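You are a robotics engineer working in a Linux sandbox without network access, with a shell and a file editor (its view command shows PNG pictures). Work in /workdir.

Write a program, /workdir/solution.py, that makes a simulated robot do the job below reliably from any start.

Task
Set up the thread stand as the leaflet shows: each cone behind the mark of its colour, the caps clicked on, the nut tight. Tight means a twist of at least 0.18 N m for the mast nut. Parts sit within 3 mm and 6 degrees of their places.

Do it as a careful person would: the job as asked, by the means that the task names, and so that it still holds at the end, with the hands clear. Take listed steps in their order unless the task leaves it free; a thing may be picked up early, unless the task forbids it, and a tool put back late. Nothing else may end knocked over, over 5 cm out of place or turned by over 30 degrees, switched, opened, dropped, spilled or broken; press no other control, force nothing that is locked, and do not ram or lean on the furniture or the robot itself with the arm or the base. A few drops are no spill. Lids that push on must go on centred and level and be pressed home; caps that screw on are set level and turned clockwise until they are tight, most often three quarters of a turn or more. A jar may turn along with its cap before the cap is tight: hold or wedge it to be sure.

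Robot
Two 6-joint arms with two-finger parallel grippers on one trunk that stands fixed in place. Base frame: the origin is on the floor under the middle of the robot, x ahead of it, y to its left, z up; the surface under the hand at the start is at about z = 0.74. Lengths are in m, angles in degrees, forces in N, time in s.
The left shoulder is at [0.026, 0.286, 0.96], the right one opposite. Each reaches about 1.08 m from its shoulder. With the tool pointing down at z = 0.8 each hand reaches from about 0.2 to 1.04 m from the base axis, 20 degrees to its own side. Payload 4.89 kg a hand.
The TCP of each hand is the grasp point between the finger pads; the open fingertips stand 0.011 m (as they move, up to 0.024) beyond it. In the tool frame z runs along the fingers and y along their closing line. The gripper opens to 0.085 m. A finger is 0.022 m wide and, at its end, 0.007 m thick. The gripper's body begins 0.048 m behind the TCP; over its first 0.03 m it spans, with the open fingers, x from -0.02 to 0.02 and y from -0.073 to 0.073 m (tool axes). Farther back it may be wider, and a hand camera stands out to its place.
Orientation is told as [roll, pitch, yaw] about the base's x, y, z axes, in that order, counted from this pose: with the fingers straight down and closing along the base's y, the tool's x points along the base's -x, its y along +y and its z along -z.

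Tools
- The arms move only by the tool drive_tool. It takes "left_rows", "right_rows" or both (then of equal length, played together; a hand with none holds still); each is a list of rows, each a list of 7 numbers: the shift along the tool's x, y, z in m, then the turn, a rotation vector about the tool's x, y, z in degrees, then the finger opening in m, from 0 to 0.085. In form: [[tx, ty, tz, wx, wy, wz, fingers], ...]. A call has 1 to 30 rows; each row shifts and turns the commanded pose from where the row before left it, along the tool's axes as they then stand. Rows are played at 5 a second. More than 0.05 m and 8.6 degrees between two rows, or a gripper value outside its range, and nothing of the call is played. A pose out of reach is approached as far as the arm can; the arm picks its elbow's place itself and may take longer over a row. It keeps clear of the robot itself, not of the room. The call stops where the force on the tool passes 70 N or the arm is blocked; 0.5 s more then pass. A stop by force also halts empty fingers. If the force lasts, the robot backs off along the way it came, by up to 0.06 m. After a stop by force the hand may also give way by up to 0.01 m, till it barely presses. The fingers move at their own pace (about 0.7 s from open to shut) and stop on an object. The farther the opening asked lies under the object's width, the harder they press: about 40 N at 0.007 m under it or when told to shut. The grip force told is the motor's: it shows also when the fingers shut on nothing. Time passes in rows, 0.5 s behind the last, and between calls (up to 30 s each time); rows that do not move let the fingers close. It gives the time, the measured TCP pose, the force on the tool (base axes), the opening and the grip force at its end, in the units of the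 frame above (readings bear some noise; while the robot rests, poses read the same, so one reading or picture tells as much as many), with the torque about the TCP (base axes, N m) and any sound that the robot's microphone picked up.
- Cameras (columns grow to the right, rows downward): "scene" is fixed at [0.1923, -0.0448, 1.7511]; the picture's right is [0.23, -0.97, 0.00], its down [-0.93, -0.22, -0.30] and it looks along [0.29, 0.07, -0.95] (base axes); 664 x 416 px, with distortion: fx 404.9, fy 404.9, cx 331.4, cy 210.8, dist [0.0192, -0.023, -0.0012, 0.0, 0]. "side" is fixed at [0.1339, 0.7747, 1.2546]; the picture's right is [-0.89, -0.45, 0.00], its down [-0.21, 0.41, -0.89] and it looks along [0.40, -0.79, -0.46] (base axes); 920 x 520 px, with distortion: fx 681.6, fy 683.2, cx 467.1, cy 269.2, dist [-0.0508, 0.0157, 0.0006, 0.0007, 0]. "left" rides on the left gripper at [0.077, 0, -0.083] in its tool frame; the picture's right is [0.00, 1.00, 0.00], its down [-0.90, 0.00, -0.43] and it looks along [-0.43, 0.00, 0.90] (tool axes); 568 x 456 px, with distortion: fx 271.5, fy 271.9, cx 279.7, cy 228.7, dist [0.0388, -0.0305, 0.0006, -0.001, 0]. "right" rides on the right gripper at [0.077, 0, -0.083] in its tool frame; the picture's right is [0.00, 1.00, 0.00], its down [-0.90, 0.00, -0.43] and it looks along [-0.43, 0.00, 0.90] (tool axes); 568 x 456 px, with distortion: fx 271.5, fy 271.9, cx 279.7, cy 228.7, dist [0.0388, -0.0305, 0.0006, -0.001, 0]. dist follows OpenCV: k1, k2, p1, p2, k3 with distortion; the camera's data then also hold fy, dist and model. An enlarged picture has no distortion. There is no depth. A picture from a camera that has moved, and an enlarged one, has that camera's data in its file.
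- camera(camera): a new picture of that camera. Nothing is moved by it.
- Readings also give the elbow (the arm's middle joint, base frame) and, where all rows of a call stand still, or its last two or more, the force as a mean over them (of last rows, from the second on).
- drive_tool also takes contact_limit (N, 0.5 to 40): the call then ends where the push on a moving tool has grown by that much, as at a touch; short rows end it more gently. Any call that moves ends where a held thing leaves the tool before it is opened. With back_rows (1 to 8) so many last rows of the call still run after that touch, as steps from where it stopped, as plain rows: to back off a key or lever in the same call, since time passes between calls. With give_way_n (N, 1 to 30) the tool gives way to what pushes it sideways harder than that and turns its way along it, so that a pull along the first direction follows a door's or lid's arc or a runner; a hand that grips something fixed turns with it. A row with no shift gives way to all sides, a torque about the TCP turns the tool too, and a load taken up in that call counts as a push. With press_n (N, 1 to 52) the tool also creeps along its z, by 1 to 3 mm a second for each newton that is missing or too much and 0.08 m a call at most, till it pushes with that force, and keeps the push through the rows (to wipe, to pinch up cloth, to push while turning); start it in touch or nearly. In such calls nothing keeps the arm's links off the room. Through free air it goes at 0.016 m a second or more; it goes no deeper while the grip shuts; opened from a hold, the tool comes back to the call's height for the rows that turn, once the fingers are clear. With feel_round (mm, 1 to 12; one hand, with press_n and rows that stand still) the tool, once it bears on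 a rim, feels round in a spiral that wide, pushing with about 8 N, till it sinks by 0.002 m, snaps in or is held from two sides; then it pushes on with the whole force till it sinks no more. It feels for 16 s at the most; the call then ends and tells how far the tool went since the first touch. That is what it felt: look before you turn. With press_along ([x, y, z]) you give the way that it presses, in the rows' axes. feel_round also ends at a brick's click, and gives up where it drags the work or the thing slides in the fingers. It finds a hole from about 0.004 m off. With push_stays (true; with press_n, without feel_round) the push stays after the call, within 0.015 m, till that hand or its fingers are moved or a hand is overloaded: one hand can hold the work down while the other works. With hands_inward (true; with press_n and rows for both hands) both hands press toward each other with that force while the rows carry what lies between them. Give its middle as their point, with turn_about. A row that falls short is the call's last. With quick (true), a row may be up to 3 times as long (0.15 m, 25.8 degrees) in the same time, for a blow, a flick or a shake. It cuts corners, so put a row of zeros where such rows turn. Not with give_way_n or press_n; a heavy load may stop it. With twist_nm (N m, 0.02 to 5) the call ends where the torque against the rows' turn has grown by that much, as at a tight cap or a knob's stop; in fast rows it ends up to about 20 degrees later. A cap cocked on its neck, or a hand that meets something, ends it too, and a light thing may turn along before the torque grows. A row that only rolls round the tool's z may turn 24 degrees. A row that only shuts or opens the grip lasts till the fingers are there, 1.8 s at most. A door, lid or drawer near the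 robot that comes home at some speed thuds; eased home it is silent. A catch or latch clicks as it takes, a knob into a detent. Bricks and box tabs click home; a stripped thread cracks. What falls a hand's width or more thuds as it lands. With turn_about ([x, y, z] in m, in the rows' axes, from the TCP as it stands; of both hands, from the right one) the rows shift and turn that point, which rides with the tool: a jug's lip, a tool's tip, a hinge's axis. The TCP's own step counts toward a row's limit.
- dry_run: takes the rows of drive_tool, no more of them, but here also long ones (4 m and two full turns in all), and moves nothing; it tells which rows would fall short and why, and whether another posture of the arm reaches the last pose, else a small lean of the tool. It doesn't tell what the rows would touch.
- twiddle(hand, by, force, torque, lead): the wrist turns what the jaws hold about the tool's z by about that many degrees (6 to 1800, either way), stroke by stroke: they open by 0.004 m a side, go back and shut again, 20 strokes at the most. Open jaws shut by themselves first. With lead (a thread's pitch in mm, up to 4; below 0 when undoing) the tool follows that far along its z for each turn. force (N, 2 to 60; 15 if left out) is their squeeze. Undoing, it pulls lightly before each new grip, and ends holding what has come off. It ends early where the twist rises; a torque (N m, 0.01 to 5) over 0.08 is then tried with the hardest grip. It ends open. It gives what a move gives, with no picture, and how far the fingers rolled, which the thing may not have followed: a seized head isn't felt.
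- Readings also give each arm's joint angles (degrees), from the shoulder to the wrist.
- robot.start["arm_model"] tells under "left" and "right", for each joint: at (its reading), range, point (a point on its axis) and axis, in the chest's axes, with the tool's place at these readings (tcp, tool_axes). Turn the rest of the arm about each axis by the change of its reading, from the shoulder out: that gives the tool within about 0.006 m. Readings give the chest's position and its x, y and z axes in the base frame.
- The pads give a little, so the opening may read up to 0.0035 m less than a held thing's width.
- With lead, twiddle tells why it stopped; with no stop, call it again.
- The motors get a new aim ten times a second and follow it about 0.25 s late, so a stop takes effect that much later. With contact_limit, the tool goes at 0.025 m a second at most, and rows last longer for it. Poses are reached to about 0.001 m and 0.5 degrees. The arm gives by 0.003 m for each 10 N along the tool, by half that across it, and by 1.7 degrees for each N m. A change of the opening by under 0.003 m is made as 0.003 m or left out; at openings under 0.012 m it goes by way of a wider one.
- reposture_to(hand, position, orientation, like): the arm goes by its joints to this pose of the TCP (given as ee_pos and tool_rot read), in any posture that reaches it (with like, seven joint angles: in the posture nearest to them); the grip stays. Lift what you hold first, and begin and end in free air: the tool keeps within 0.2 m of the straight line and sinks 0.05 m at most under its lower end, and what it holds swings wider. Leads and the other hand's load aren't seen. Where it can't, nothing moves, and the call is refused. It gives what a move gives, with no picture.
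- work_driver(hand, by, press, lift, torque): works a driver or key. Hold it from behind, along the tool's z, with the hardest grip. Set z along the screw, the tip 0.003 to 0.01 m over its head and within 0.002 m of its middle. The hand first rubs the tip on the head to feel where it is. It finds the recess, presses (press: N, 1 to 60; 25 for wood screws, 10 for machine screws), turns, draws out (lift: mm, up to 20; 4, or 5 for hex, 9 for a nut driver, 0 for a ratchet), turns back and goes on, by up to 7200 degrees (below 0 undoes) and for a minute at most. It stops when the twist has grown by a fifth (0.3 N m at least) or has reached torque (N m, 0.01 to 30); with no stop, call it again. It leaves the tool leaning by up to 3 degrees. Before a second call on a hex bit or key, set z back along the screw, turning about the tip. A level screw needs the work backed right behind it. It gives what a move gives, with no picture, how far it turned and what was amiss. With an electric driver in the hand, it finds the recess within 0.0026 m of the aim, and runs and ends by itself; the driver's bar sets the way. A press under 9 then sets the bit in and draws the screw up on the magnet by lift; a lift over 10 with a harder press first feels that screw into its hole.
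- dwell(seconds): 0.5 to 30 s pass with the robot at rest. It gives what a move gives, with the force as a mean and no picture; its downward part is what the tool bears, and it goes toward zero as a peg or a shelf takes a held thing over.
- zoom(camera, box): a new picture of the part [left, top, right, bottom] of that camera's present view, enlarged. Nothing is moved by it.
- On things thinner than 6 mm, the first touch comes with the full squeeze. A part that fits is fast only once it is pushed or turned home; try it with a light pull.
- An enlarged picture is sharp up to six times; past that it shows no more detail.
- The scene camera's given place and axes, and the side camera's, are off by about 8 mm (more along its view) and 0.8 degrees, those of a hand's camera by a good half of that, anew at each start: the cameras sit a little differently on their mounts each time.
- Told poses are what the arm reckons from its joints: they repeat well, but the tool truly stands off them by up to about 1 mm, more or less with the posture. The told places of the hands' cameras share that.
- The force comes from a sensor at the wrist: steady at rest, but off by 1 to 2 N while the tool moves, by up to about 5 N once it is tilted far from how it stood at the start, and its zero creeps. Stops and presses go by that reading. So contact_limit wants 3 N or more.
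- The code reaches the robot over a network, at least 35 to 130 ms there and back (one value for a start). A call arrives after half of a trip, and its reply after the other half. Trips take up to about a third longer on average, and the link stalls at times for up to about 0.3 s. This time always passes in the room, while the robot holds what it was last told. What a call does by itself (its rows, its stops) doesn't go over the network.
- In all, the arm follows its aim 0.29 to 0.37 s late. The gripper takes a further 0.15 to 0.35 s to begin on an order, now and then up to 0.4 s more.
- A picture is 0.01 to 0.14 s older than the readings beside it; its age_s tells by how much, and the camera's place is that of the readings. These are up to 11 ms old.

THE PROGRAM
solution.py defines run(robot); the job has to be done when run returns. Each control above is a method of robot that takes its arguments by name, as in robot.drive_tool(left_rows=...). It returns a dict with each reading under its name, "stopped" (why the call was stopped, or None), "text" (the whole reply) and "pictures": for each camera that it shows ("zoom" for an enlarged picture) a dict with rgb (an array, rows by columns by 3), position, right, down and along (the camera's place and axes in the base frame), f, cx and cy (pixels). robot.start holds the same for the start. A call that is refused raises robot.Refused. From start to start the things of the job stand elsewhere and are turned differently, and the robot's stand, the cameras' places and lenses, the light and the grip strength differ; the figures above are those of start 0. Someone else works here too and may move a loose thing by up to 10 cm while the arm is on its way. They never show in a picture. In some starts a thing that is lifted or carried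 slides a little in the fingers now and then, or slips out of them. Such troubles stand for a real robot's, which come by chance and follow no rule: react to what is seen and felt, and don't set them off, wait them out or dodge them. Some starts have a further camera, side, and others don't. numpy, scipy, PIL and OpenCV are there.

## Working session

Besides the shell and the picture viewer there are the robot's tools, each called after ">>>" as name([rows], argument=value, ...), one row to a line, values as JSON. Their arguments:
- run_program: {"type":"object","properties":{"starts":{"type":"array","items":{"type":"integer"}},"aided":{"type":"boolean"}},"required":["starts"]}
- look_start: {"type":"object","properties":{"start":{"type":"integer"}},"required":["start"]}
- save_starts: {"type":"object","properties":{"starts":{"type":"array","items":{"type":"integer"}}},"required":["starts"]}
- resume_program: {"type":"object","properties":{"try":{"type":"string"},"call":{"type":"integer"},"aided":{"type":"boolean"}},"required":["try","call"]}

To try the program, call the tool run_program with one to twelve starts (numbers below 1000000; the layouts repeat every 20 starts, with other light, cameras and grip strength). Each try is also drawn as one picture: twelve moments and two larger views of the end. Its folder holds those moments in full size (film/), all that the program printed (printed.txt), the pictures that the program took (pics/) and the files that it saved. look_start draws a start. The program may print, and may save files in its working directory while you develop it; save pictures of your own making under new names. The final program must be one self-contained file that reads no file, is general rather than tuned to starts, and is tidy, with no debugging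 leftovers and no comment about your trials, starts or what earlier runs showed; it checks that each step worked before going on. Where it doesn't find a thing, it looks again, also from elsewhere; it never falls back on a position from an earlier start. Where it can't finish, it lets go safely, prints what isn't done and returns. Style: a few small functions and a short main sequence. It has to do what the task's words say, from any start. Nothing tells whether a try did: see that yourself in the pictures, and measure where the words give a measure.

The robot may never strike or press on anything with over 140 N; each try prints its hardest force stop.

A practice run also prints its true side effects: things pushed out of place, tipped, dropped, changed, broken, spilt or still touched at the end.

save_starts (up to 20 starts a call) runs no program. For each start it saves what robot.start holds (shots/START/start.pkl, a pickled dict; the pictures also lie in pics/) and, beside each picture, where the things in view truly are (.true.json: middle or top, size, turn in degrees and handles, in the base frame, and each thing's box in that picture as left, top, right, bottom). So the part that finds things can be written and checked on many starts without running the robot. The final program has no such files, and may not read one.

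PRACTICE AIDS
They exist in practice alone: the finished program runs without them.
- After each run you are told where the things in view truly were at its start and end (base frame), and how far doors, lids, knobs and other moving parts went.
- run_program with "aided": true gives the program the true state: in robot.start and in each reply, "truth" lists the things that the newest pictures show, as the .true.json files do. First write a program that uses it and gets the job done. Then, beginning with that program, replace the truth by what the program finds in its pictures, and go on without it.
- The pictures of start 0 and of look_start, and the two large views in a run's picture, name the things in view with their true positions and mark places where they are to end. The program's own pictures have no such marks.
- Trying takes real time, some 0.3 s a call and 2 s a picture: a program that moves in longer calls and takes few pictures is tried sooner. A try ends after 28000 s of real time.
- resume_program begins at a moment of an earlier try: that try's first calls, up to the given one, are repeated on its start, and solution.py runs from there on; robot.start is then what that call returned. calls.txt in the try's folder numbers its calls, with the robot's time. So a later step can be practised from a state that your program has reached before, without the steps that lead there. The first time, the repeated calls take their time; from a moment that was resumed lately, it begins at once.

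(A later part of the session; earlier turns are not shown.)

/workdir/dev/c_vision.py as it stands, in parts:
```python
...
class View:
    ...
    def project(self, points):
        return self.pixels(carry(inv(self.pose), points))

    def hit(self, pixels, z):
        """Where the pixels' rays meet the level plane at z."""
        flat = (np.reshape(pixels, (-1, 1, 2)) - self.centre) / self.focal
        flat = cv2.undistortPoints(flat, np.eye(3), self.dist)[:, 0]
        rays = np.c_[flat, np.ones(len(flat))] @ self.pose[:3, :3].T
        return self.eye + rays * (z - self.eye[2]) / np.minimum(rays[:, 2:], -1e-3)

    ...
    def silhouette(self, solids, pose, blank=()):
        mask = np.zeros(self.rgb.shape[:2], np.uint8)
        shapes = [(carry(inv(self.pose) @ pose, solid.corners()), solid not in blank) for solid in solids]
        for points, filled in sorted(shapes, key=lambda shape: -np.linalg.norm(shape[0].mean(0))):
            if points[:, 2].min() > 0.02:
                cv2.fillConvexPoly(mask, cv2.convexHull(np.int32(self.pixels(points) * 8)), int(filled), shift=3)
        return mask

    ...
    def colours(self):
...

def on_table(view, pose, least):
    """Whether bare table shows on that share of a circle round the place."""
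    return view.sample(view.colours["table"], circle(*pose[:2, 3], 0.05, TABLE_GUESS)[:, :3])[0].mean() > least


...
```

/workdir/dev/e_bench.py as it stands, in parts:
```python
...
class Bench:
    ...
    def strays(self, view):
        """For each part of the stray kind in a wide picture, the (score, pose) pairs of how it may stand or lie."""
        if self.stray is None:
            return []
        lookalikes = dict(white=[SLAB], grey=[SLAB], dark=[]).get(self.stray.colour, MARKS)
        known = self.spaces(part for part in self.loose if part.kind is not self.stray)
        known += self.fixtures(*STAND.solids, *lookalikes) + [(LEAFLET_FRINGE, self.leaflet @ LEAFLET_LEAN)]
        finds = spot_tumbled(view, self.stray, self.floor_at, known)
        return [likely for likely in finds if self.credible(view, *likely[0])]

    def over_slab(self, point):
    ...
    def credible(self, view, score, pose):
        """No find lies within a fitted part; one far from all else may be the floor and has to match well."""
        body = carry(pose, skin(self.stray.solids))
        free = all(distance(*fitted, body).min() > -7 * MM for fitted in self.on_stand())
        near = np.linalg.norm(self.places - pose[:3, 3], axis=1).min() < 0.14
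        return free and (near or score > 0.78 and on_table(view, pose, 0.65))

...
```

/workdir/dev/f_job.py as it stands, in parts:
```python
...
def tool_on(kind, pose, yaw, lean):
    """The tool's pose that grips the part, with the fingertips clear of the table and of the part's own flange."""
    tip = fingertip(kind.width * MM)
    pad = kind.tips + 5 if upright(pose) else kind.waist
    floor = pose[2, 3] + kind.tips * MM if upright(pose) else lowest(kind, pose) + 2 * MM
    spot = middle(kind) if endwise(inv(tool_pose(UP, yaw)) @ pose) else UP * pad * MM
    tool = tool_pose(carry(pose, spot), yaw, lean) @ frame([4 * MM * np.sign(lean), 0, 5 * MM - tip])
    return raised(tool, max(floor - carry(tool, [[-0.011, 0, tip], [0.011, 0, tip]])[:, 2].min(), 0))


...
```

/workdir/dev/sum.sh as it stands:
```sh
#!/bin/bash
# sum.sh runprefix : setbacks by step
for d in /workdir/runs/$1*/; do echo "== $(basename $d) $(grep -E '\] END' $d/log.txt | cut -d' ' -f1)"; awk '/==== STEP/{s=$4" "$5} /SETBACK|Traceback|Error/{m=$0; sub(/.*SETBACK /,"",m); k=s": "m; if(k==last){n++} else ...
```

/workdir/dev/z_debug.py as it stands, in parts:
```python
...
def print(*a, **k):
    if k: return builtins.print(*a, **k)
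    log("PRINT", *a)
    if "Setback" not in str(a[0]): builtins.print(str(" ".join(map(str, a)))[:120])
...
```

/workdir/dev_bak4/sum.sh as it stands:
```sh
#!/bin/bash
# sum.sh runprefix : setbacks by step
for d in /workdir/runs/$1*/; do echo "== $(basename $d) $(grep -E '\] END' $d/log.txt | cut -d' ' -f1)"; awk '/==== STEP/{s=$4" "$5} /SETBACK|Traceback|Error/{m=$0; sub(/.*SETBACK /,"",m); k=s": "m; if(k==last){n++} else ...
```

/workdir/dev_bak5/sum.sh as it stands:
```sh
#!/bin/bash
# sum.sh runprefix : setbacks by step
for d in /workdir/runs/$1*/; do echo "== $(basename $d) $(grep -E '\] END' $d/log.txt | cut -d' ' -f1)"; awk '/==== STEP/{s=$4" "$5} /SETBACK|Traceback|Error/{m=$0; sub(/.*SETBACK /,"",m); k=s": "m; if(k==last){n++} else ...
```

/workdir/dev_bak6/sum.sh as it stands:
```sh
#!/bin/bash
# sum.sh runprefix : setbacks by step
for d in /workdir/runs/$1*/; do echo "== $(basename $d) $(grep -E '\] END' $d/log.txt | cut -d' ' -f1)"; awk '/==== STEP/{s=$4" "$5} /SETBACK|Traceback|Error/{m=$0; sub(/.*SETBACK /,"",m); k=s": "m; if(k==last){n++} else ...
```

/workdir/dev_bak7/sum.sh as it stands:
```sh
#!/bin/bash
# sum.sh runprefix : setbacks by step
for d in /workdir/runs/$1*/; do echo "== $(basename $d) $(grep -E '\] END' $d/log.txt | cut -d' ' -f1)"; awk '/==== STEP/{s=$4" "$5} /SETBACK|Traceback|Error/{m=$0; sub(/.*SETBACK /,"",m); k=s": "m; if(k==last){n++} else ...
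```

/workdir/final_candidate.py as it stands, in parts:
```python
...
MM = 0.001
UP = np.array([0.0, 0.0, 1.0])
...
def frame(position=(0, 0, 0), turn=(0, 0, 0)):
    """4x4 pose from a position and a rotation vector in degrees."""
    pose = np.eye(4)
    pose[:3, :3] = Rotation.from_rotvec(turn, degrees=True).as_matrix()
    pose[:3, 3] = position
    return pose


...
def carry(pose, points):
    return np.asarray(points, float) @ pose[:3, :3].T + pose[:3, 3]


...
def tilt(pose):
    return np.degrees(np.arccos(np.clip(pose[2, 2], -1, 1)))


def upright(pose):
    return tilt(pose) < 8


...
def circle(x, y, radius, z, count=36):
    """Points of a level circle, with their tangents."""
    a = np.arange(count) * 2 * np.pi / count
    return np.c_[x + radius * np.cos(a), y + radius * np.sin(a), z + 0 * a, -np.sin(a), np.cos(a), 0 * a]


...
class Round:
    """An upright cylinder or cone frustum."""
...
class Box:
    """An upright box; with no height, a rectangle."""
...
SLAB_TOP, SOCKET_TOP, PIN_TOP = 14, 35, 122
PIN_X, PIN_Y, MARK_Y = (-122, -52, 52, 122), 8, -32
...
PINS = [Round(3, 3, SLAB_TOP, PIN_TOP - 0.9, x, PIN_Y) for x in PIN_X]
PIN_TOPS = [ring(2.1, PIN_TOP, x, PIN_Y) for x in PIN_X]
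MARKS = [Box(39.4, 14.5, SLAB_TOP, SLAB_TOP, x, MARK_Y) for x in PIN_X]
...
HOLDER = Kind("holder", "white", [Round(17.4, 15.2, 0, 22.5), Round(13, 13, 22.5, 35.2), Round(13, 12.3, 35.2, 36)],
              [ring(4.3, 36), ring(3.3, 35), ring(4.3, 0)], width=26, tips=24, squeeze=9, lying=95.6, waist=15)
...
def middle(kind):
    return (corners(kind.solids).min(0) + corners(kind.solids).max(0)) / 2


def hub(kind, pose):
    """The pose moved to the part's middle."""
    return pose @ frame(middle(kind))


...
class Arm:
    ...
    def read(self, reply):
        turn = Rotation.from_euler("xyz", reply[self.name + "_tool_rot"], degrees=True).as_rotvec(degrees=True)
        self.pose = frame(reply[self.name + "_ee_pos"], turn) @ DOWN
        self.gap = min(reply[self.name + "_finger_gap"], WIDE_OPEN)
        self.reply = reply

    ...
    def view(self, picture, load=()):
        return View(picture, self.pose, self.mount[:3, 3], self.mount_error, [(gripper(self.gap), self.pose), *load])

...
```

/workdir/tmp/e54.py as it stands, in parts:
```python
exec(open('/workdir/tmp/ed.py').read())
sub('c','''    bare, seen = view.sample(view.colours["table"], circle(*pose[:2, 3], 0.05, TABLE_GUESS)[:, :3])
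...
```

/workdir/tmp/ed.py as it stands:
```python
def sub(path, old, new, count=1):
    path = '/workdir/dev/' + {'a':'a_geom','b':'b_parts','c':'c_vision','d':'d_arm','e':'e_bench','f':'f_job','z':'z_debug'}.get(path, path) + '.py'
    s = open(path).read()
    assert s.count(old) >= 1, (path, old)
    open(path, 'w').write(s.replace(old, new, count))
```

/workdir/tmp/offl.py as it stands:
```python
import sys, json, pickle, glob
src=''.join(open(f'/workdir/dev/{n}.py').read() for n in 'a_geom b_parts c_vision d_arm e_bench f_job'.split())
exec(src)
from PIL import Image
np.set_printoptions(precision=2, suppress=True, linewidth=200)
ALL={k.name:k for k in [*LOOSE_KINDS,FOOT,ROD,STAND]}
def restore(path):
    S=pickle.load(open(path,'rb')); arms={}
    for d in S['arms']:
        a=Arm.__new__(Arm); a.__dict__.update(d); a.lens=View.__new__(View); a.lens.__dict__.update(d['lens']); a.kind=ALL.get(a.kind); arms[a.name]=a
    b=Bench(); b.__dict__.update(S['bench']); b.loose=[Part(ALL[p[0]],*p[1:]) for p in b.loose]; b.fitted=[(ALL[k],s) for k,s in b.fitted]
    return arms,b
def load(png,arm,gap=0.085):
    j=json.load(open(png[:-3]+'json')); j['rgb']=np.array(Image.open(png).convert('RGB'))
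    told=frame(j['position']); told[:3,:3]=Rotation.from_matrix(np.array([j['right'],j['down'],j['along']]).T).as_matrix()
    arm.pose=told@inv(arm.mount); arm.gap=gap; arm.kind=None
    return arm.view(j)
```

>>> run_program(starts=[101,123,144,165,108,131,152,118], aided=true)

```text
start 101: the program ran to its end; ended at 1593 s after 876 calls; force stops 0; side effects: ts cone2 on the floor; picture: runs/049_start101/film.png
truly, at the start (base frame, m): thread stand base middle [0.522, 0.02, 0.801], turned -90.0 degrees; cone cushion middle [0.351, 0.342, 0.744], turned -3.0 degrees; cone holder middle [0.415, 0.263, 0.758], turned -8.0 degrees; thread cone middle [0.645, 0.252, 0.782], turned -105.0 degrees; cone cushion middle [0.416, 0.066, 0.744], turned -100.0 degrees; cone holder middle [0.438, -0.064, 0.758], turned 165.0 degrees; thread cone middle [0.52, 0.25, 0.782], turned -78.0 degrees; cone cushion middle [0.647, 0.14, 0.744], turned -145.0 degrees; cone holder middle [0.715, 0.328, 0.758], turned 127.0 degrees; thread cone middle [0.637, 0.367, 0.782], turned -120.0 degrees; cone cushion middle [0.343, -0.176, 0.744], turned -108.0 degrees; cone holder middle [0.439, 0.145, 0.758], turned -5.0 degrees; thread cone middle [0.462, 0.367, 0.782], turned -73.0 degrees; mast foot middle [0.555, -0.203, 0.795], turned -85.0 degrees; mast rod middle [0.561, -0.262, 0.802], turned -85.0 degrees; thread guide bar middle [0.332, 0.019, 0.745], turned -83.0 degrees
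truly, at the end (base frame, m): thread stand base middle [0.522, 0.02, 0.801], turned -90.0 degrees; cone cushion middle [0.53, -0.102, 0.758], turned 86.0 degrees; cone holder middle [0.53, -0.032, 0.781], turned 80.0 degrees; thread cone middle [0.531, 0.142, 0.805], turned 165.0 degrees; cone cushion middle [0.53, 0.072, 0.758], turned -72.0 degrees; cone holder middle [0.53, 0.142, 0.781], turned 68.0 degrees; thread cone middle [0.53, 0.072, 0.805], turned -171.0 degrees; cone cushion middle [0.53, 0.142, 0.758], turned 167.0 degrees; cone holder middle [0.53, -0.102, 0.781], turned 146.0 degrees; thread cone middle [0.416, -0.163, 0.023], turned 97.0 degrees; cone cushion middle [0.53, -0.032, 0.758], turned -9.0 degrees; cone holder middle [0.53, 0.072, 0.781], turned -4.0 degrees; thread cone middle [0.462, 0.367, 0.782], turned -73.0 degrees; mast foot middle [0.555, -0.203, 0.795], turned -85.0 degrees; mast rod middle [0.561, -0.262, 0.802], turned -85.0 degrees; thread guide bar middle [0.331, 0.018, 0.745], turned -84.0 degrees
red cone not fitted; blue cone not fitted; cap not fitted; cap not fitted; cap not fitted; cap not fitted; mast foot not

start 123: the program ran to its end; ended at 1216 s after 739 calls; force stops 0; side effects: none; picture: runs/049_start123/film.png
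truly, at the start (base frame, m): thread stand base middle [0.597, -0.076, 0.801], turned -104.0 degrees; cone cushion middle [0.369, 0.223, 0.744], turned 46.0 degrees; cone holder middle [0.595, 0.224, 0.758], turned -73.0 degrees; thread cone middle [0.632, 0.156, 0.782], turned -80.0 degrees; cone cushion middle [0.463, 0.036, 0.744], turned -109.0 degrees; cone holder middle [0.481, 0.311, 0.758], turned -25.0 degrees; thread cone middle [0.48, 0.138, 0.782], turned -71.0 degrees; cone cushion middle [0.433, -0.125, 0.744], turned -32.0 degrees; cone holder middle [0.363, 0.109, 0.758], turned -94.0 degrees; thread cone middle [0.669, 0.241, 0.782], turned -26.0 degrees; cone cushion middle [0.388, -0.472, 0.744], turned -75.0 degrees; cone holder middle [0.57, 0.288, 0.758], turned 111.0 degrees; thread cone middle [0.498, 0.229, 0.782], turned -93.0 degrees; mast foot middle [0.58, -0.341, 0.795], turned -96.0 degrees; mast rod middle [0.574, -0.4, 0.802], turned -96.0 degrees; thread guide bar middle [0.319, -0.152, 0.745], turned -78.0 degrees
truly, at the end (base frame, m): thread stand base middle [0.597, -0.076, 0.801], turned -104.0 degrees; cone cushion middle [0.633, 0.04, 0.758], turned -60.0 degrees; cone holder middle [0.633, 0.04, 0.781], turned -168.0 degrees; thread cone middle [0.632, 0.156, 0.782], turned -80.0 degrees; cone cushion middle [0.592, -0.129, 0.758], turned -27.0 degrees; cone holder middle [0.616, -0.027, 0.781], turned -96.0 degrees; thread cone middle [0.48, 0.138, 0.782], turned -71.0 degrees; cone cushion middle [0.617, -0.027, 0.758], turned -178.0 degrees; cone holder middle [0.592, -0.129, 0.781], turned -18.0 degrees; thread cone middle [0.669, 0.241, 0.782], turned -26.0 degrees; cone cushion middle [0.576, -0.197, 0.758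], turned 58.0 degrees; cone holder middle [0.607, -0.073, 0.794], turned 21.0 degrees; thread cone middle [0.498, 0.229, 0.782], turned -93.0 degrees; mast foot middle [0.58, -0.341, 0.795], turned -96.0 degrees; mast rod middle [0.574, -0.4, 0.802], turned -96.0 degrees; thread guide bar middle [0.319, -0.152, 0.745], turned -78.0 degrees
holder not fitted; yellow cone not fitted; green cone not fitted; red cone not fitted; blue cone not fitted; cap not fit

start 144: the program ran to its end; ended at 1204 s after 703 calls; force stops 0; side effects: none; picture: runs/049_start144/film.png
truly, at the start (base frame, m): thread stand base middle [0.561, 0.061, 0.801], turned -92.0 degrees; cone cushion middle [0.451, 0.156, 0.744], turned 104.0 degrees; cone holder middle [0.789, 0.424, 0.758], turned -30.0 degrees; thread cone middle [0.667, 0.296, 0.782], turned -90.0 degrees; cone cushion middle [0.712, 0.21, 0.744], turned -164.0 degrees; cone holder middle [0.861, 0.309, 0.758], turned 88.0 degrees; thread cone middle [0.486, 0.271, 0.782], turned -85.0 degrees; cone cushion middle [0.461, -0.03, 0.744], turned -12.0 degrees; cone holder middle [0.659, 0.121, 0.758], turned 123.0 degrees; thread cone middle [0.659, 0.38, 0.782], turned -90.0 degrees; cone cushion middle [0.434, -0.314, 0.744], turned 137.0 degrees; cone holder middle [0.385, 0.461, 0.758], turned 54.0 degrees; thread cone middle [0.589, 0.301, 0.782], turned -1.0 degrees; mast foot middle [0.609, -0.153, 0.795], turned -90.0 degrees; mast rod middle [0.609, -0.213, 0.802], turned -90.0 degrees; thread guide bar middle [0.369, -0.071, 0.745], turned 87.0 degrees
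truly, at the end (base frame, m): thread stand base middle [0.561, 0.061, 0.801], turned -92.0 degrees; cone cushion middle [0.571, 0.112, 0.758], turned -146.0 degrees; cone holder middle [0.573, 0.182, 0.781], turned -116.0 degrees; thread cone middle [0.667, 0.296, 0.782], turned -90.0 degrees; cone cushion middle [0.573, 0.182, 0.758], turned -46.0 degrees; cone holder middle [0.571, 0.112, 0.781], turned -68.0 degrees; thread cone middle [0.486, 0.271, 0.782], turned -85.0 degrees; cone cushion middle [0.565, -0.061, 0.758], turned 67.0 degrees; cone holder middle [0.567, 0.067, 0.794], turned 50.0 degrees; thread cone middle [0.659, 0.38, 0.782], turned -90.0 degrees; cone cushion middle [0.568, 0.009, 0.758], turned 90.0 degrees; cone holder middle [0.568, 0.008, 0.781], turned 143.0 degrees; thread cone middle [0.589, 0.301, 0.782], turned -1.0 degrees; mast foot middle [0.609, -0.153, 0.795], turned -90.0 degrees; mast rod middle [0.609, -0.213, 0.802], turned -90.0 degrees; thread guide bar middle [0.369, -0.071, 0.745], turned 87.0 degrees
holder not fitted; yellow cone not fitted; green cone not fitted; red cone not fitted; blue cone not fitted; cap not fit

start 165: the program ran to its end; ended at 1209 s after 686 calls; force stops 0; side effects: none; picture: runs/049_start165/film.png
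truly, at the start (base frame, m): thread stand base middle [0.508, 0.04, 0.801], turned -90.0 degrees; cone cushion middle [0.642, 0.07, 0.744], turned 2.0 degrees; cone holder middle [0.352, 0.218, 0.758], turned -21.0 degrees; thread cone middle [0.624, 0.202, 0.782], turned -76.0 degrees; cone cushion middle [0.417, 0.134, 0.744], turned 91.0 degrees; cone holder middle [0.416, 0.029, 0.758], turned -149.0 degrees; thread cone middle [0.542, 0.254, 0.782], turned -92.0 degrees; cone cushion middle [0.629, -0.034, 0.744], turned -102.0 degrees; cone holder middle [0.396, 0.326, 0.758], turned -79.0 degrees; thread cone middle [0.651, 0.318, 0.782], turned -99.0 degrees; cone cushion middle [0.416, -0.089, 0.744], turned 100.0 degrees; cone holder middle [0.497, 0.439, 0.758], turned 5.0 degrees; thread cone middle [0.552, 0.333, 0.782], turned -90.0 degrees; mast foot middle [0.552, -0.188, 0.795], turned -89.0 degrees; mast rod middle [0.553, -0.248, 0.802], turned -89.0 degrees; thread guide bar middle [0.355, 0.034, 0.745], turned -90.0 degrees
truly, at the end (base frame, m): thread stand base middle [0.508, 0.04, 0.801], turned -90.0 degrees; cone cushion middle [0.517, 0.092, 0.758], turned 16.0 degrees; cone holder middle [0.516, -0.011, 0.781], turned 65.0 degrees; thread cone middle [0.624, 0.202, 0.782], turned -76.0 degrees; cone cushion middle [0.517, 0.162, 0.758], turned 0.0 degrees; cone holder middle [0.516, 0.092, 0.781], turned -86.0 degrees; thread cone middle [0.542, 0.254, 0.782], turned -92.0 degrees; cone cushion middle [0.516, -0.082, 0.758], turned -26.0 degrees; cone holder middle [0.522, -0.048, 0.781], turned 19.0 degrees; thread cone middle [0.651, 0.318, 0.782], turned -99.0 degrees; cone cushion middle [0.516, -0.011, 0.758], turned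 -166.0 degrees; cone holder middle [0.517, 0.162, 0.781], turned -83.0 degrees; thread cone middle [0.552, 0.333, 0.782], turned -90.0 degrees; mast foot middle [0.552, -0.188, 0.795], turned -89.0 degrees; mast rod middle [0.553, -0.248, 0.802], turned -89.0 degrees; thread guide bar middle [0.355, 0.034, 0.745], turned -90.0 degrees
holder not fitted; yellow cone not fitted; green cone not fitted; red cone not fitted; blue cone not fitted; cap not fit

start 108: the program ran to its end; ended at 1958 s after 1136 calls; force stops 0; side effects: none; picture: runs/049_start108/film.png
truly, at the start (base frame, m): thread stand base middle [0.61, -0.047, 0.801], turned 103.0 degrees; cone cushion middle [0.384, 0.331, 0.744], turned 98.0 degrees; cone holder middle [0.397, 0.188, 0.758], turned -15.0 degrees; thread cone middle [0.69, 0.2, 0.782], turned -94.0 degrees; cone cushion middle [0.483, 0.008, 0.744], turned -97.0 degrees; cone holder middle [0.474, 0.216, 0.758], turned 164.0 degrees; thread cone middle [0.469, 0.124, 0.782], turned -113.0 degrees; cone cushion middle [0.48, -0.075, 0.744], turned -90.0 degrees; cone holder middle [0.565, 0.315, 0.758], turned 18.0 degrees; thread cone middle [0.79, 0.207, 0.782], turned -57.0 degrees; cone cushion middle [0.427, -0.401, 0.744], turned -7.0 degrees; cone holder middle [0.636, 0.406, 0.758], turned 158.0 degrees; thread cone middle [0.591, 0.236, 0.782], turned -93.0 degrees; mast foot middle [0.603, -0.301, 0.795], turned -82.0 degrees; mast rod middle [0.612, -0.36, 0.802], turned -82.0 degrees; thread guide bar middle [0.416, -0.08, 0.745], turned 94.0 degrees
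truly, at the end (base frame, m): thread stand base middle [0.61, -0.047, 0.801], turned 103.0 degrees; cone cushion middle [0.614, -0.099, 0.758], turned 88.0 degrees; cone holder middle [0.59, 0.002, 0.781], turned -14.0 degrees; thread cone middle [0.63, -0.168, 0.805], turned 9.0 degrees; cone cushion middle [0.575, 0.071, 0.758], turned -153.0 degrees; cone holder middle [0.614, -0.1, 0.781], turned -122.0 degrees; thread cone middle [0.614, -0.1, 0.805], turned -9.0 degrees; cone cushion middle [0.629, -0.167, 0.758], turned -17.0 degrees; cone holder middle [0.575, 0.07, 0.781], turned -27.0 degrees; thread cone middle [0.59, 0.0, 0.805], turned -134.0 degrees; cone cushion middle [0.591, 0.002, 0.758], turned -89.0 degrees; cone holder middle [0.629, -0.168, 0.781], turned -100.0 degrees; thread cone middle [0.576, 0.071, 0.805], turned -31.0 degrees; mast foot middle [0.603, -0.301, 0.795], turned -82.0 degrees; mast rod middle [0.612, -0.36, 0.802], turned -82.0 degrees; thread guide bar middle [0.416, -0.08, 0.745], turned 94.0 degrees
cap not fitted; mast foot not fitted; mast rod not fitted; guide bar not fitted; nut not fitted

start 131: the program ran to its end; ended at 1511 s after 925 calls; force stops 0; side effects: none; picture: runs/049_start131/film.png
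truly, at the start (base frame, m): thread stand base middle [0.584, 0.003, 0.801], turned -89.0 degrees; cone cushion middle [0.453, -0.039, 0.744], turned -162.0 degrees; cone holder middle [0.375, 0.354, 0.758], turned -125.0 degrees; thread cone middle [0.671, 0.255, 0.782], turned -79.0 degrees; cone cushion middle [0.724, -0.128, 0.744], turned 140.0 degrees; cone holder middle [0.46, 0.335, 0.758], turned 30.0 degrees; thread cone middle [0.594, 0.26, 0.782], turned -88.0 degrees; cone cushion middle [0.693, 0.086, 0.744], turned -30.0 degrees; cone holder middle [0.454, 0.398, 0.758], turned -15.0 degrees; thread cone middle [0.725, 0.365, 0.782], turned -38.0 degrees; cone cushion middle [0.372, -0.204, 0.744], turned 162.0 degrees; cone holder middle [0.453, 0.211, 0.758], turned 36.0 degrees; thread cone middle [0.596, 0.34, 0.782], turned -95.0 degrees; mast foot middle [0.615, -0.255, 0.795], turned -83.0 degrees; mast rod middle [0.622, -0.314, 0.802], turned -83.0 degrees; thread guide bar middle [0.386, 0.105, 0.745], turned -89.0 degrees
truly, at the end (base frame, m): thread stand base middle [0.585, 0.002, 0.801], turned -90.0 degrees; cone cushion middle [0.593, -0.05, 0.758], turned -77.0 degrees; cone holder middle [0.589, -0.028, 0.787], turned -12.0 degrees; thread cone middle [0.508, 0.329, 0.782], turned 177.0 degrees; cone cushion middle [0.592, 0.053, 0.758], turned -60.0 degrees; cone holder middle [0.593, 0.054, 0.781], turned -26.0 degrees; thread cone middle [0.471, -0.051, 0.782], turned 167.0 degrees; cone cushion middle [0.592, 0.124, 0.758], turned -165.0 degrees; cone holder middle [0.613, 0.089, 0.777], turned -119.0 degrees; thread cone middle [0.725, 0.365, 0.782], turned -38.0 degrees; cone cushion middle [0.594, -0.12, 0.758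], turned 152.0 degrees; cone holder middle [0.592, 0.124, 0.781], turned -53.0 degrees; thread cone middle [0.47, 0.234, 0.782], turned 160.0 degrees; mast foot middle [0.615, -0.255, 0.795], turned -83.0 degrees; mast rod middle [0.622, -0.314, 0.802], turned -83.0 degrees; thread guide bar middle [0.386, 0.105, 0.745], turned -89.0 degrees
holder not fitted; holder not fitted; yellow cone not fitted; green cone not fitted; red cone not fitted; blue cone not

start 152: the program ran to its end; ended at 1296 s after 738 calls; force stops 0; side effects: none; picture: runs/049_start152/film.png
truly, at the start (base frame, m): thread stand base middle [0.699, -0.034, 0.801], turned 77.0 degrees; cone cushion middle [0.561, -0.152, 0.744], turned 50.0 degrees; cone holder middle [0.675, 0.387, 0.758], turned 3.0 degrees; thread cone middle [0.741, 0.19, 0.782], turned 5.0 degrees; cone cushion middle [0.452, 0.193, 0.744], turned 46.0 degrees; cone holder middle [0.43, 0.367, 0.758], turned -112.0 degrees; thread cone middle [0.578, 0.195, 0.782], turned -68.0 degrees; cone cushion middle [0.387, -0.165, 0.744], turned -41.0 degrees; cone holder middle [0.848, 0.221, 0.758], turned -31.0 degrees; thread cone middle [0.719, 0.274, 0.782], turned -106.0 degrees; cone cushion middle [0.559, -0.44, 0.744], turned -45.0 degrees; cone holder middle [0.421, 0.098, 0.758], turned 1.0 degrees; thread cone middle [0.602, 0.3, 0.782], turned -90.0 degrees; mast foot middle [0.66, -0.26, 0.795], turned -90.0 degrees; mast rod middle [0.66, -0.32, 0.802], turned -90.0 degrees; thread guide bar middle [0.488, -0.038, 0.745], turned -88.0 degrees
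truly, at the end (base frame, m): thread stand base middle [0.699, -0.034, 0.801], turned 77.0 degrees; cone cushion middle [0.679, -0.083, 0.758], turned -63.0 degrees; cone holder middle [0.703, 0.019, 0.781], turned -100.0 degrees; thread cone middle [0.741, 0.19, 0.782], turned 5.0 degrees; cone cushion middle [0.703, 0.018, 0.758], turned 121.0 degrees; cone holder middle [0.693, 0.062, 0.778], turned -18.0 degrees; thread cone middle [0.578, 0.195, 0.782], turned -68.0 degrees; cone cushion middle [0.72, 0.087, 0.758], turned -154.0 degrees; cone holder middle [0.679, -0.082, 0.781], turned 76.0 degrees; thread cone middle [0.719, 0.274, 0.782], turned -106.0 degrees; cone cushion middle [0.663, -0.15, 0.758], turned 32.0 degrees; cone holder middle [0.663, -0.15, 0.781], turned 78.0 degrees; thread cone middle [0.602, 0.3, 0.782], turned -90.0 degrees; mast foot middle [0.66, -0.26, 0.795], turned -90.0 degrees; mast rod middle [0.66, -0.32, 0.802], turned -90.0 degrees; thread guide bar middle [0.488, -0.038, 0.745], turned -88.0 degrees
holder not fitted; yellow cone not fitted; green cone not fitted; red cone not fitted; blue cone not fitted; cap not fit

start 118: the program ran to its end; ended at 1104 s after 658 calls; force stops 0; side effects: none; picture: runs/049_start118/film.png
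truly, at the start (base frame, m): thread stand base middle [0.631, 0.063, 0.801], turned -91.0 degrees; cone cushion middle [0.533, 0.507, 0.744], turned 156.0 degrees; cone holder middle [0.516, 0.384, 0.758], turned 4.0 degrees; thread cone middle [0.761, 0.276, 0.782], turned -113.0 degrees; cone cushion middle [0.759, -0.013, 0.744], turned 42.0 degrees; cone holder middle [0.521, 0.273, 0.758], turned -110.0 degrees; thread cone middle [0.658, 0.272, 0.782], turned -84.0 degrees; cone cushion middle [0.756, 0.151, 0.744], turned -134.0 degrees; cone holder middle [0.539, -0.053, 0.758], turned 4.0 degrees; thread cone middle [0.798, 0.407, 0.782], turned 135.0 degrees; cone cushion middle [0.458, -0.149, 0.744], turned 173.0 degrees; cone holder middle [0.461, 0.443, 0.758], turned -179.0 degrees; thread cone middle [0.673, 0.371, 0.782], turned -96.0 degrees; mast foot middle [0.657, -0.169, 0.795], turned -93.0 degrees; mast rod middle [0.655, -0.229, 0.802], turned -93.0 degrees; thread guide bar middle [0.484, 0.039, 0.745], turned -88.0 degrees
truly, at the end (base frame, m): thread stand base middle [0.631, 0.063, 0.801], turned -91.0 degrees; cone cushion middle [0.641, 0.185, 0.758], turned 70.0 degrees; cone holder middle [0.64, 0.115, 0.781], turned 114.0 degrees; thread cone middle [0.761, 0.276, 0.782], turned -113.0 degrees; cone cushion middle [0.637, -0.059, 0.758], turned 139.0 degrees; cone holder middle [0.638, 0.011, 0.781], turned -25.0 degrees; thread cone middle [0.658, 0.272, 0.782], turned -84.0 degrees; cone cushion middle [0.64, 0.115, 0.758], turned 133.0 degrees; cone holder middle [0.614, -0.026, 0.777], turned 93.0 degrees; thread cone middle [0.798, 0.407, 0.782], turned 135.0 degrees; cone cushion middle [0.638, 0.011, 0.758], turned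 15.0 degrees; cone holder middle [0.641, 0.184, 0.781], turned 90.0 degrees; thread cone middle [0.673, 0.371, 0.782], turned -96.0 degrees; mast foot middle [0.657, -0.169, 0.795], turned -93.0 degrees; mast rod middle [0.655, -0.229, 0.802], turned -93.0 degrees; thread guide bar middle [0.484, 0.039, 0.745], turned -88.0 degrees
holder not fitted; yellow cone not fitted; green cone not fitted; red cone not fitted; blue cone not fitted; cap not fit
```

```bash
cd /workdir; N=9 dev/sum.sh 049 | cut -c1-90; cat > tmp/t4.py <<'E'
exec(open('/workdir/tmp/offl.py').read())
T={123:(0.607,-0.073,0.794),144:(0.567,0.067,0.794),165:(0.522,-0.048,0.781),131:(0.613,0.089,0.777),152:(0.693,0.062,0.778),118:(0.614,-0.026,0.777)}
cols=[]
for s,t in T.items():
    run=f'runs/049_start{s}'; import os
    st=max(glob.glob(run+'/state*.pkl'),key=os.path.getmtime); arms,b=restore(st); col=[]
    for side in ('left','right'):
        pics=sorted(glob.glob(f'{run}/pics/*_{side}.png'),key=lambda p:int(p.split('/')[-1].split('_')[0]))[-5:]
        vs=[load(p,arms[side]) for p in pics]
        for v in vs[3:]:
            x,y=np.int32(v.project(t)); col.append(cv2.resize(np.pad(v.rgb,((100,100),(100,100),(0,0)))[y+55:y+145,x+50:x+150],(210,189),interpolation=cv2.INTER_CUBIC))
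    cols.append(np.vstack(col))
Image.fromarray(np.hstack(cols)).save('tmp/m.png')
E
python3 tmp/t4.py
```

```text
== 049_start101 [876|1532s]
  [561|1080s] 10 red: no red cone was found x13
== 049_start108 [1136|2066s]
  [660|1246s] 15 cap: the right hand can't get at the cap
  [692|1294s] 15 cap: no cap where it seemed to be x3
  [796|1478s] 15 cap: a cap is in the way
  [799|1486s] 15 cap: no cap where it seemed to be
  [844|1563s] 15 cap: the right hand can't get at the cap
  [876|1623s] 15 cap: no cap where it seemed to be
  [917|1698s] 15 cap: the left hand can't get at the cap
  [958|1772s] 15 cap: a cap is in the way
  [961|1781s] 15 cap: no cap where it seemed to be
== 049_start118 [658|1072s]
  [345|578s] 7 holder: no holder was found x13
== 049_start123 [739|1169s]
  [277|466s] 5 holder: no holder where it seemed to be
  [343|581s] 7 holder: no holder was found
  [374|631s] 7 holder: no holder where it seemed to be x2
  [433|712s] 7 holder: no holder was found
  [463|754s] 7 holder: no holder where it seemed to be
  [505|803s] 7 holder: the right hand can't get at the holder
  [538|849s] 7 holder: no holder where it seemed to be x2
  [597|959s] 7 holder: no holder was found x2
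  [652|1042s] 7 holder: no holder where it seemed to be
== 049_start131 [925|1439s]
  [276|513s] 4 holder: no holder where it seemed to be
  [385|687s] 6 holder: no holder where it seemed to be x3
  [489|842s] 6 holder: a green cone is in the way
  [514|891s] 6 holder: the right arm was held up
  [547|959s] 6 holder: no holder where it seemed to be
  [592|1018s] 6 holder: the right hand can't get at the holder
  [640|1075s] 6 holder: the left hand can't get at the holder
  [671|1123s] 6 holder: no holder where it seemed to be x2
  [744|1220s] 6 holder: a blue cone is in the way
== 049_start144 [703|1186s]
  [204|398s] 2 cushion: the cushion missed the pin
  [209|404s] 2 cushion: the cushion has turned in the fingers
  [358|648s] 7 holder: no holder was found x14
== 049_start152 [738|1296s]
  [315|590s] 5 holder: no holder where it seemed to be
  [422|787s] 7 holder: no holder was found x13
== 049_start165 [686|1206s]
  [262|501s] 5 holder: something lies under the holder
  [267|509s] 5 holder: the right arm was held up x3
  [370|701s] 7 holder: no holder was found x13
```

View /workdir/tmp/m.png

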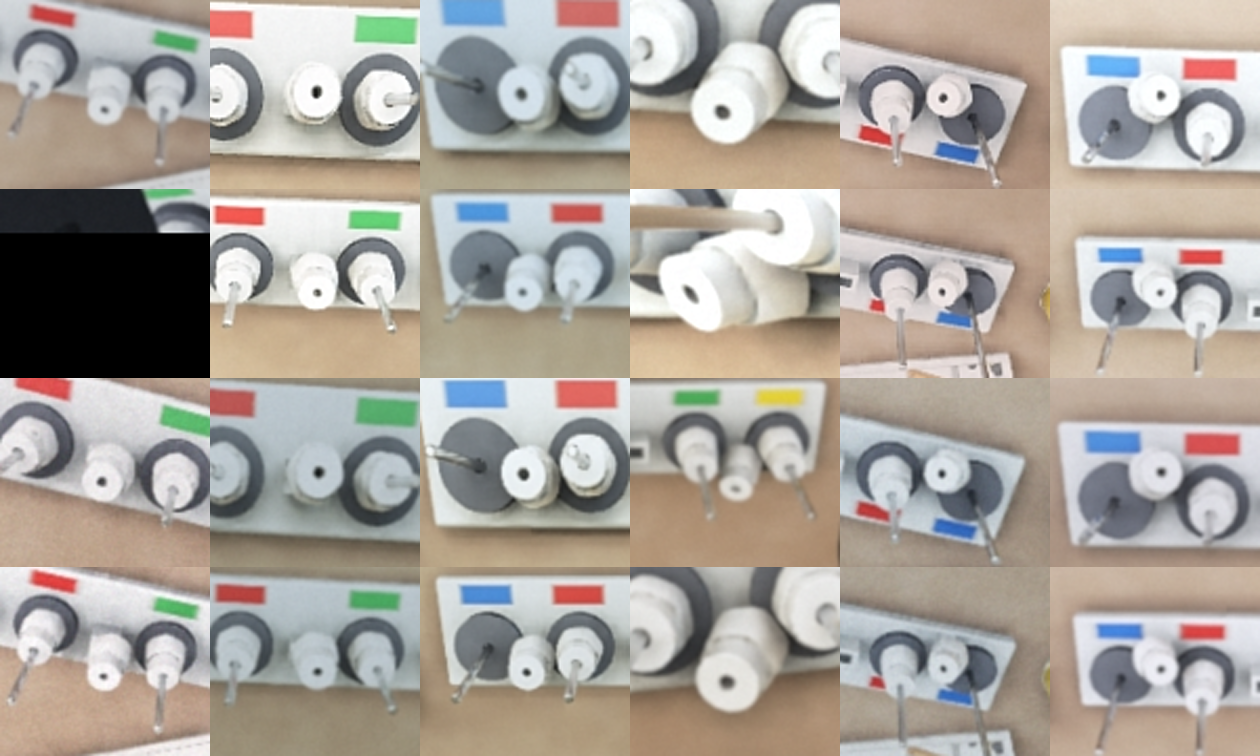

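```bash
cd /workdir; python3 - <<'E'
exec(open('/workdir/tmp/ed.py').read())
sub('c', '''def on_table(view, pose, least):''', '''def spot_bores(view, stand, height):
    """The pixels of dark round holes in white faces that lie about at that height over the stand."""
    grey = cv2.GaussianBlur(np.float32(view.rgb).mean(2), (0, 0), 1)
    region = view.silhouette([Box(350, 120, 40, 70)], stand) > view.silhouette(PIN_SPACES, stand)
    for pixel in np.argwhere((grey == cv2.erode(grey, np.ones((7, 7)))) & region & view.clear)[:, ::-1]:
        x, y, z = view.hit(pixel, stand[2, 3] + height)[0]
        face = np.vstack([circle(x, y, radius * MM, z, 16)[:, :3] for radius in (7, 9)])
        u, v = np.clip(np.int32(view.project(face) + 0.5), 0, view.size - 1).T
        even = grey[v, u].min() > max(0.75 * grey[v, u].max(), 1.35 * grey[pixel[1], pixel[0]])
        if even and view.colours["white"][v, u].mean() > 0.6:
            yield pixel


def spot_holders_on_stand(view, stand):
    """White on white, a holder shows only by its bore; for each, the (score, pose) pairs of how it may be perched."""
    top = 2 * middle(HOLDER)
    perches = [(base, 0, 0) for base in (23, SLAB_TOP, SOCKET_TOP)]
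    perches += [(21, lean, swing + 2 * lean) for lean in (15, 30) for swing in range(0, 360, 60)]
    for pixel in spot_bores(view, stand, 23 * MM + top[2]):
        yield [(0.7, frame(view.hit(pixel, stand[2, 3] + base * MM + top[2])[0], UP * swing) @
                frame(turn=(0, lean, 0)) @ frame(-top)) for base, lean, swing in perches]


def on_table(view, pose, least):''')
sub('b', '''PIN_TOPS = ''', '''PIN_SPACES = [Round(5, 5, SLAB_TOP, PIN_TOP + 2, x, PIN_Y) for x in PIN_X]
PIN_TOPS = ''')
sub('e', '''        return [likely for likely in finds if self.credible(view, *likely[0])]
''', '''        perched = list(spot_holders_on_stand(view, self.stand)) if self.stray is HOLDER else []
        return [likely for likely in finds if self.credible(view, *likely[0])] + perched
''')
sub('f', '''    pad = kind.tips + 5 if upright(pose) else kind.waist
''', '''    pad = kind.tips + 5 if upright(pose) or tilt(pose) < 42 and kind.tips > 20 else kind.waist
''')
E
cat > tmp/t5.py <<'E'
exec(open('/workdir/tmp/offl.py').read())
import os, collections
T={123:[(0.607,-0.073,0.794)],144:[(0.567,0.067,0.794)],165:[(0.522,-0.048,0.781)],131:[(0.613,0.089,0.777),(0.589,-0.028,0.787)],152:[(0.693,0.062,0.778)],118:[(0.614,-0.026,0.777)],101:[],108:[]}
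fp=[]
for s,ts in T.items():
    run=f'runs/049_start{s}'; arms,b=restore(run+'/state05.pkl'); row=[]
    pics=sorted(glob.glob(f'{run}/pics/*_[lr]*t.png'),key=lambda p:int(p.split('/')[-1].split('_')[0]))
    n=bad=0
    for i,p in enumerate(pics[:130]+pics[-20:]):
        v=load(p,arms[p.split('_')[-1][:-4]]); hit=0
        for l in spot_holders_on_stand(v,b.stand):
            c=hub(HOLDER,l[0][1])[:3,3]
            if any(np.linalg.norm(c[:2]-t[:2])<0.025 for t in ts) and i>30: hit+=1
            else:
                bad+=1; x,y=np.int32(v.project(carry(l[0][1],[0,0,.036]))); fp.append(cv2.resize(np.pad(v.rgb,((30,30),(30,30),(0,0)))[y:y+60,x:x+60],(64,64)))
        if i>=130: row.append(hit)
    print(s,''.join(map(str,row)),'other',bad,flush=True)
fp=fp[::max(1,len(fp)//80+1)]; fp+=[0*fp[0]]*(-len(fp)%20)
Image.fromarray(np.vstack([np.hstack(fp[i:i+20]) for i in range(0,len(fp),20)])).save('tmp/m.png')
E
time python3 tmp/t5.py
```

```text
123 00110101100011011110 other 5
144 11011100111101110011 other 4
165 10010100110001110011 other 1
131 10101000002001020111 other 5
152 01011110110101101011 other 9
118 11111000110101100011 other 4
101 00000000000000000000 other 0
108 00000000000000000000 other 2
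real	0m41.238s
user	0m39.643s
sys	0m1.212s
```

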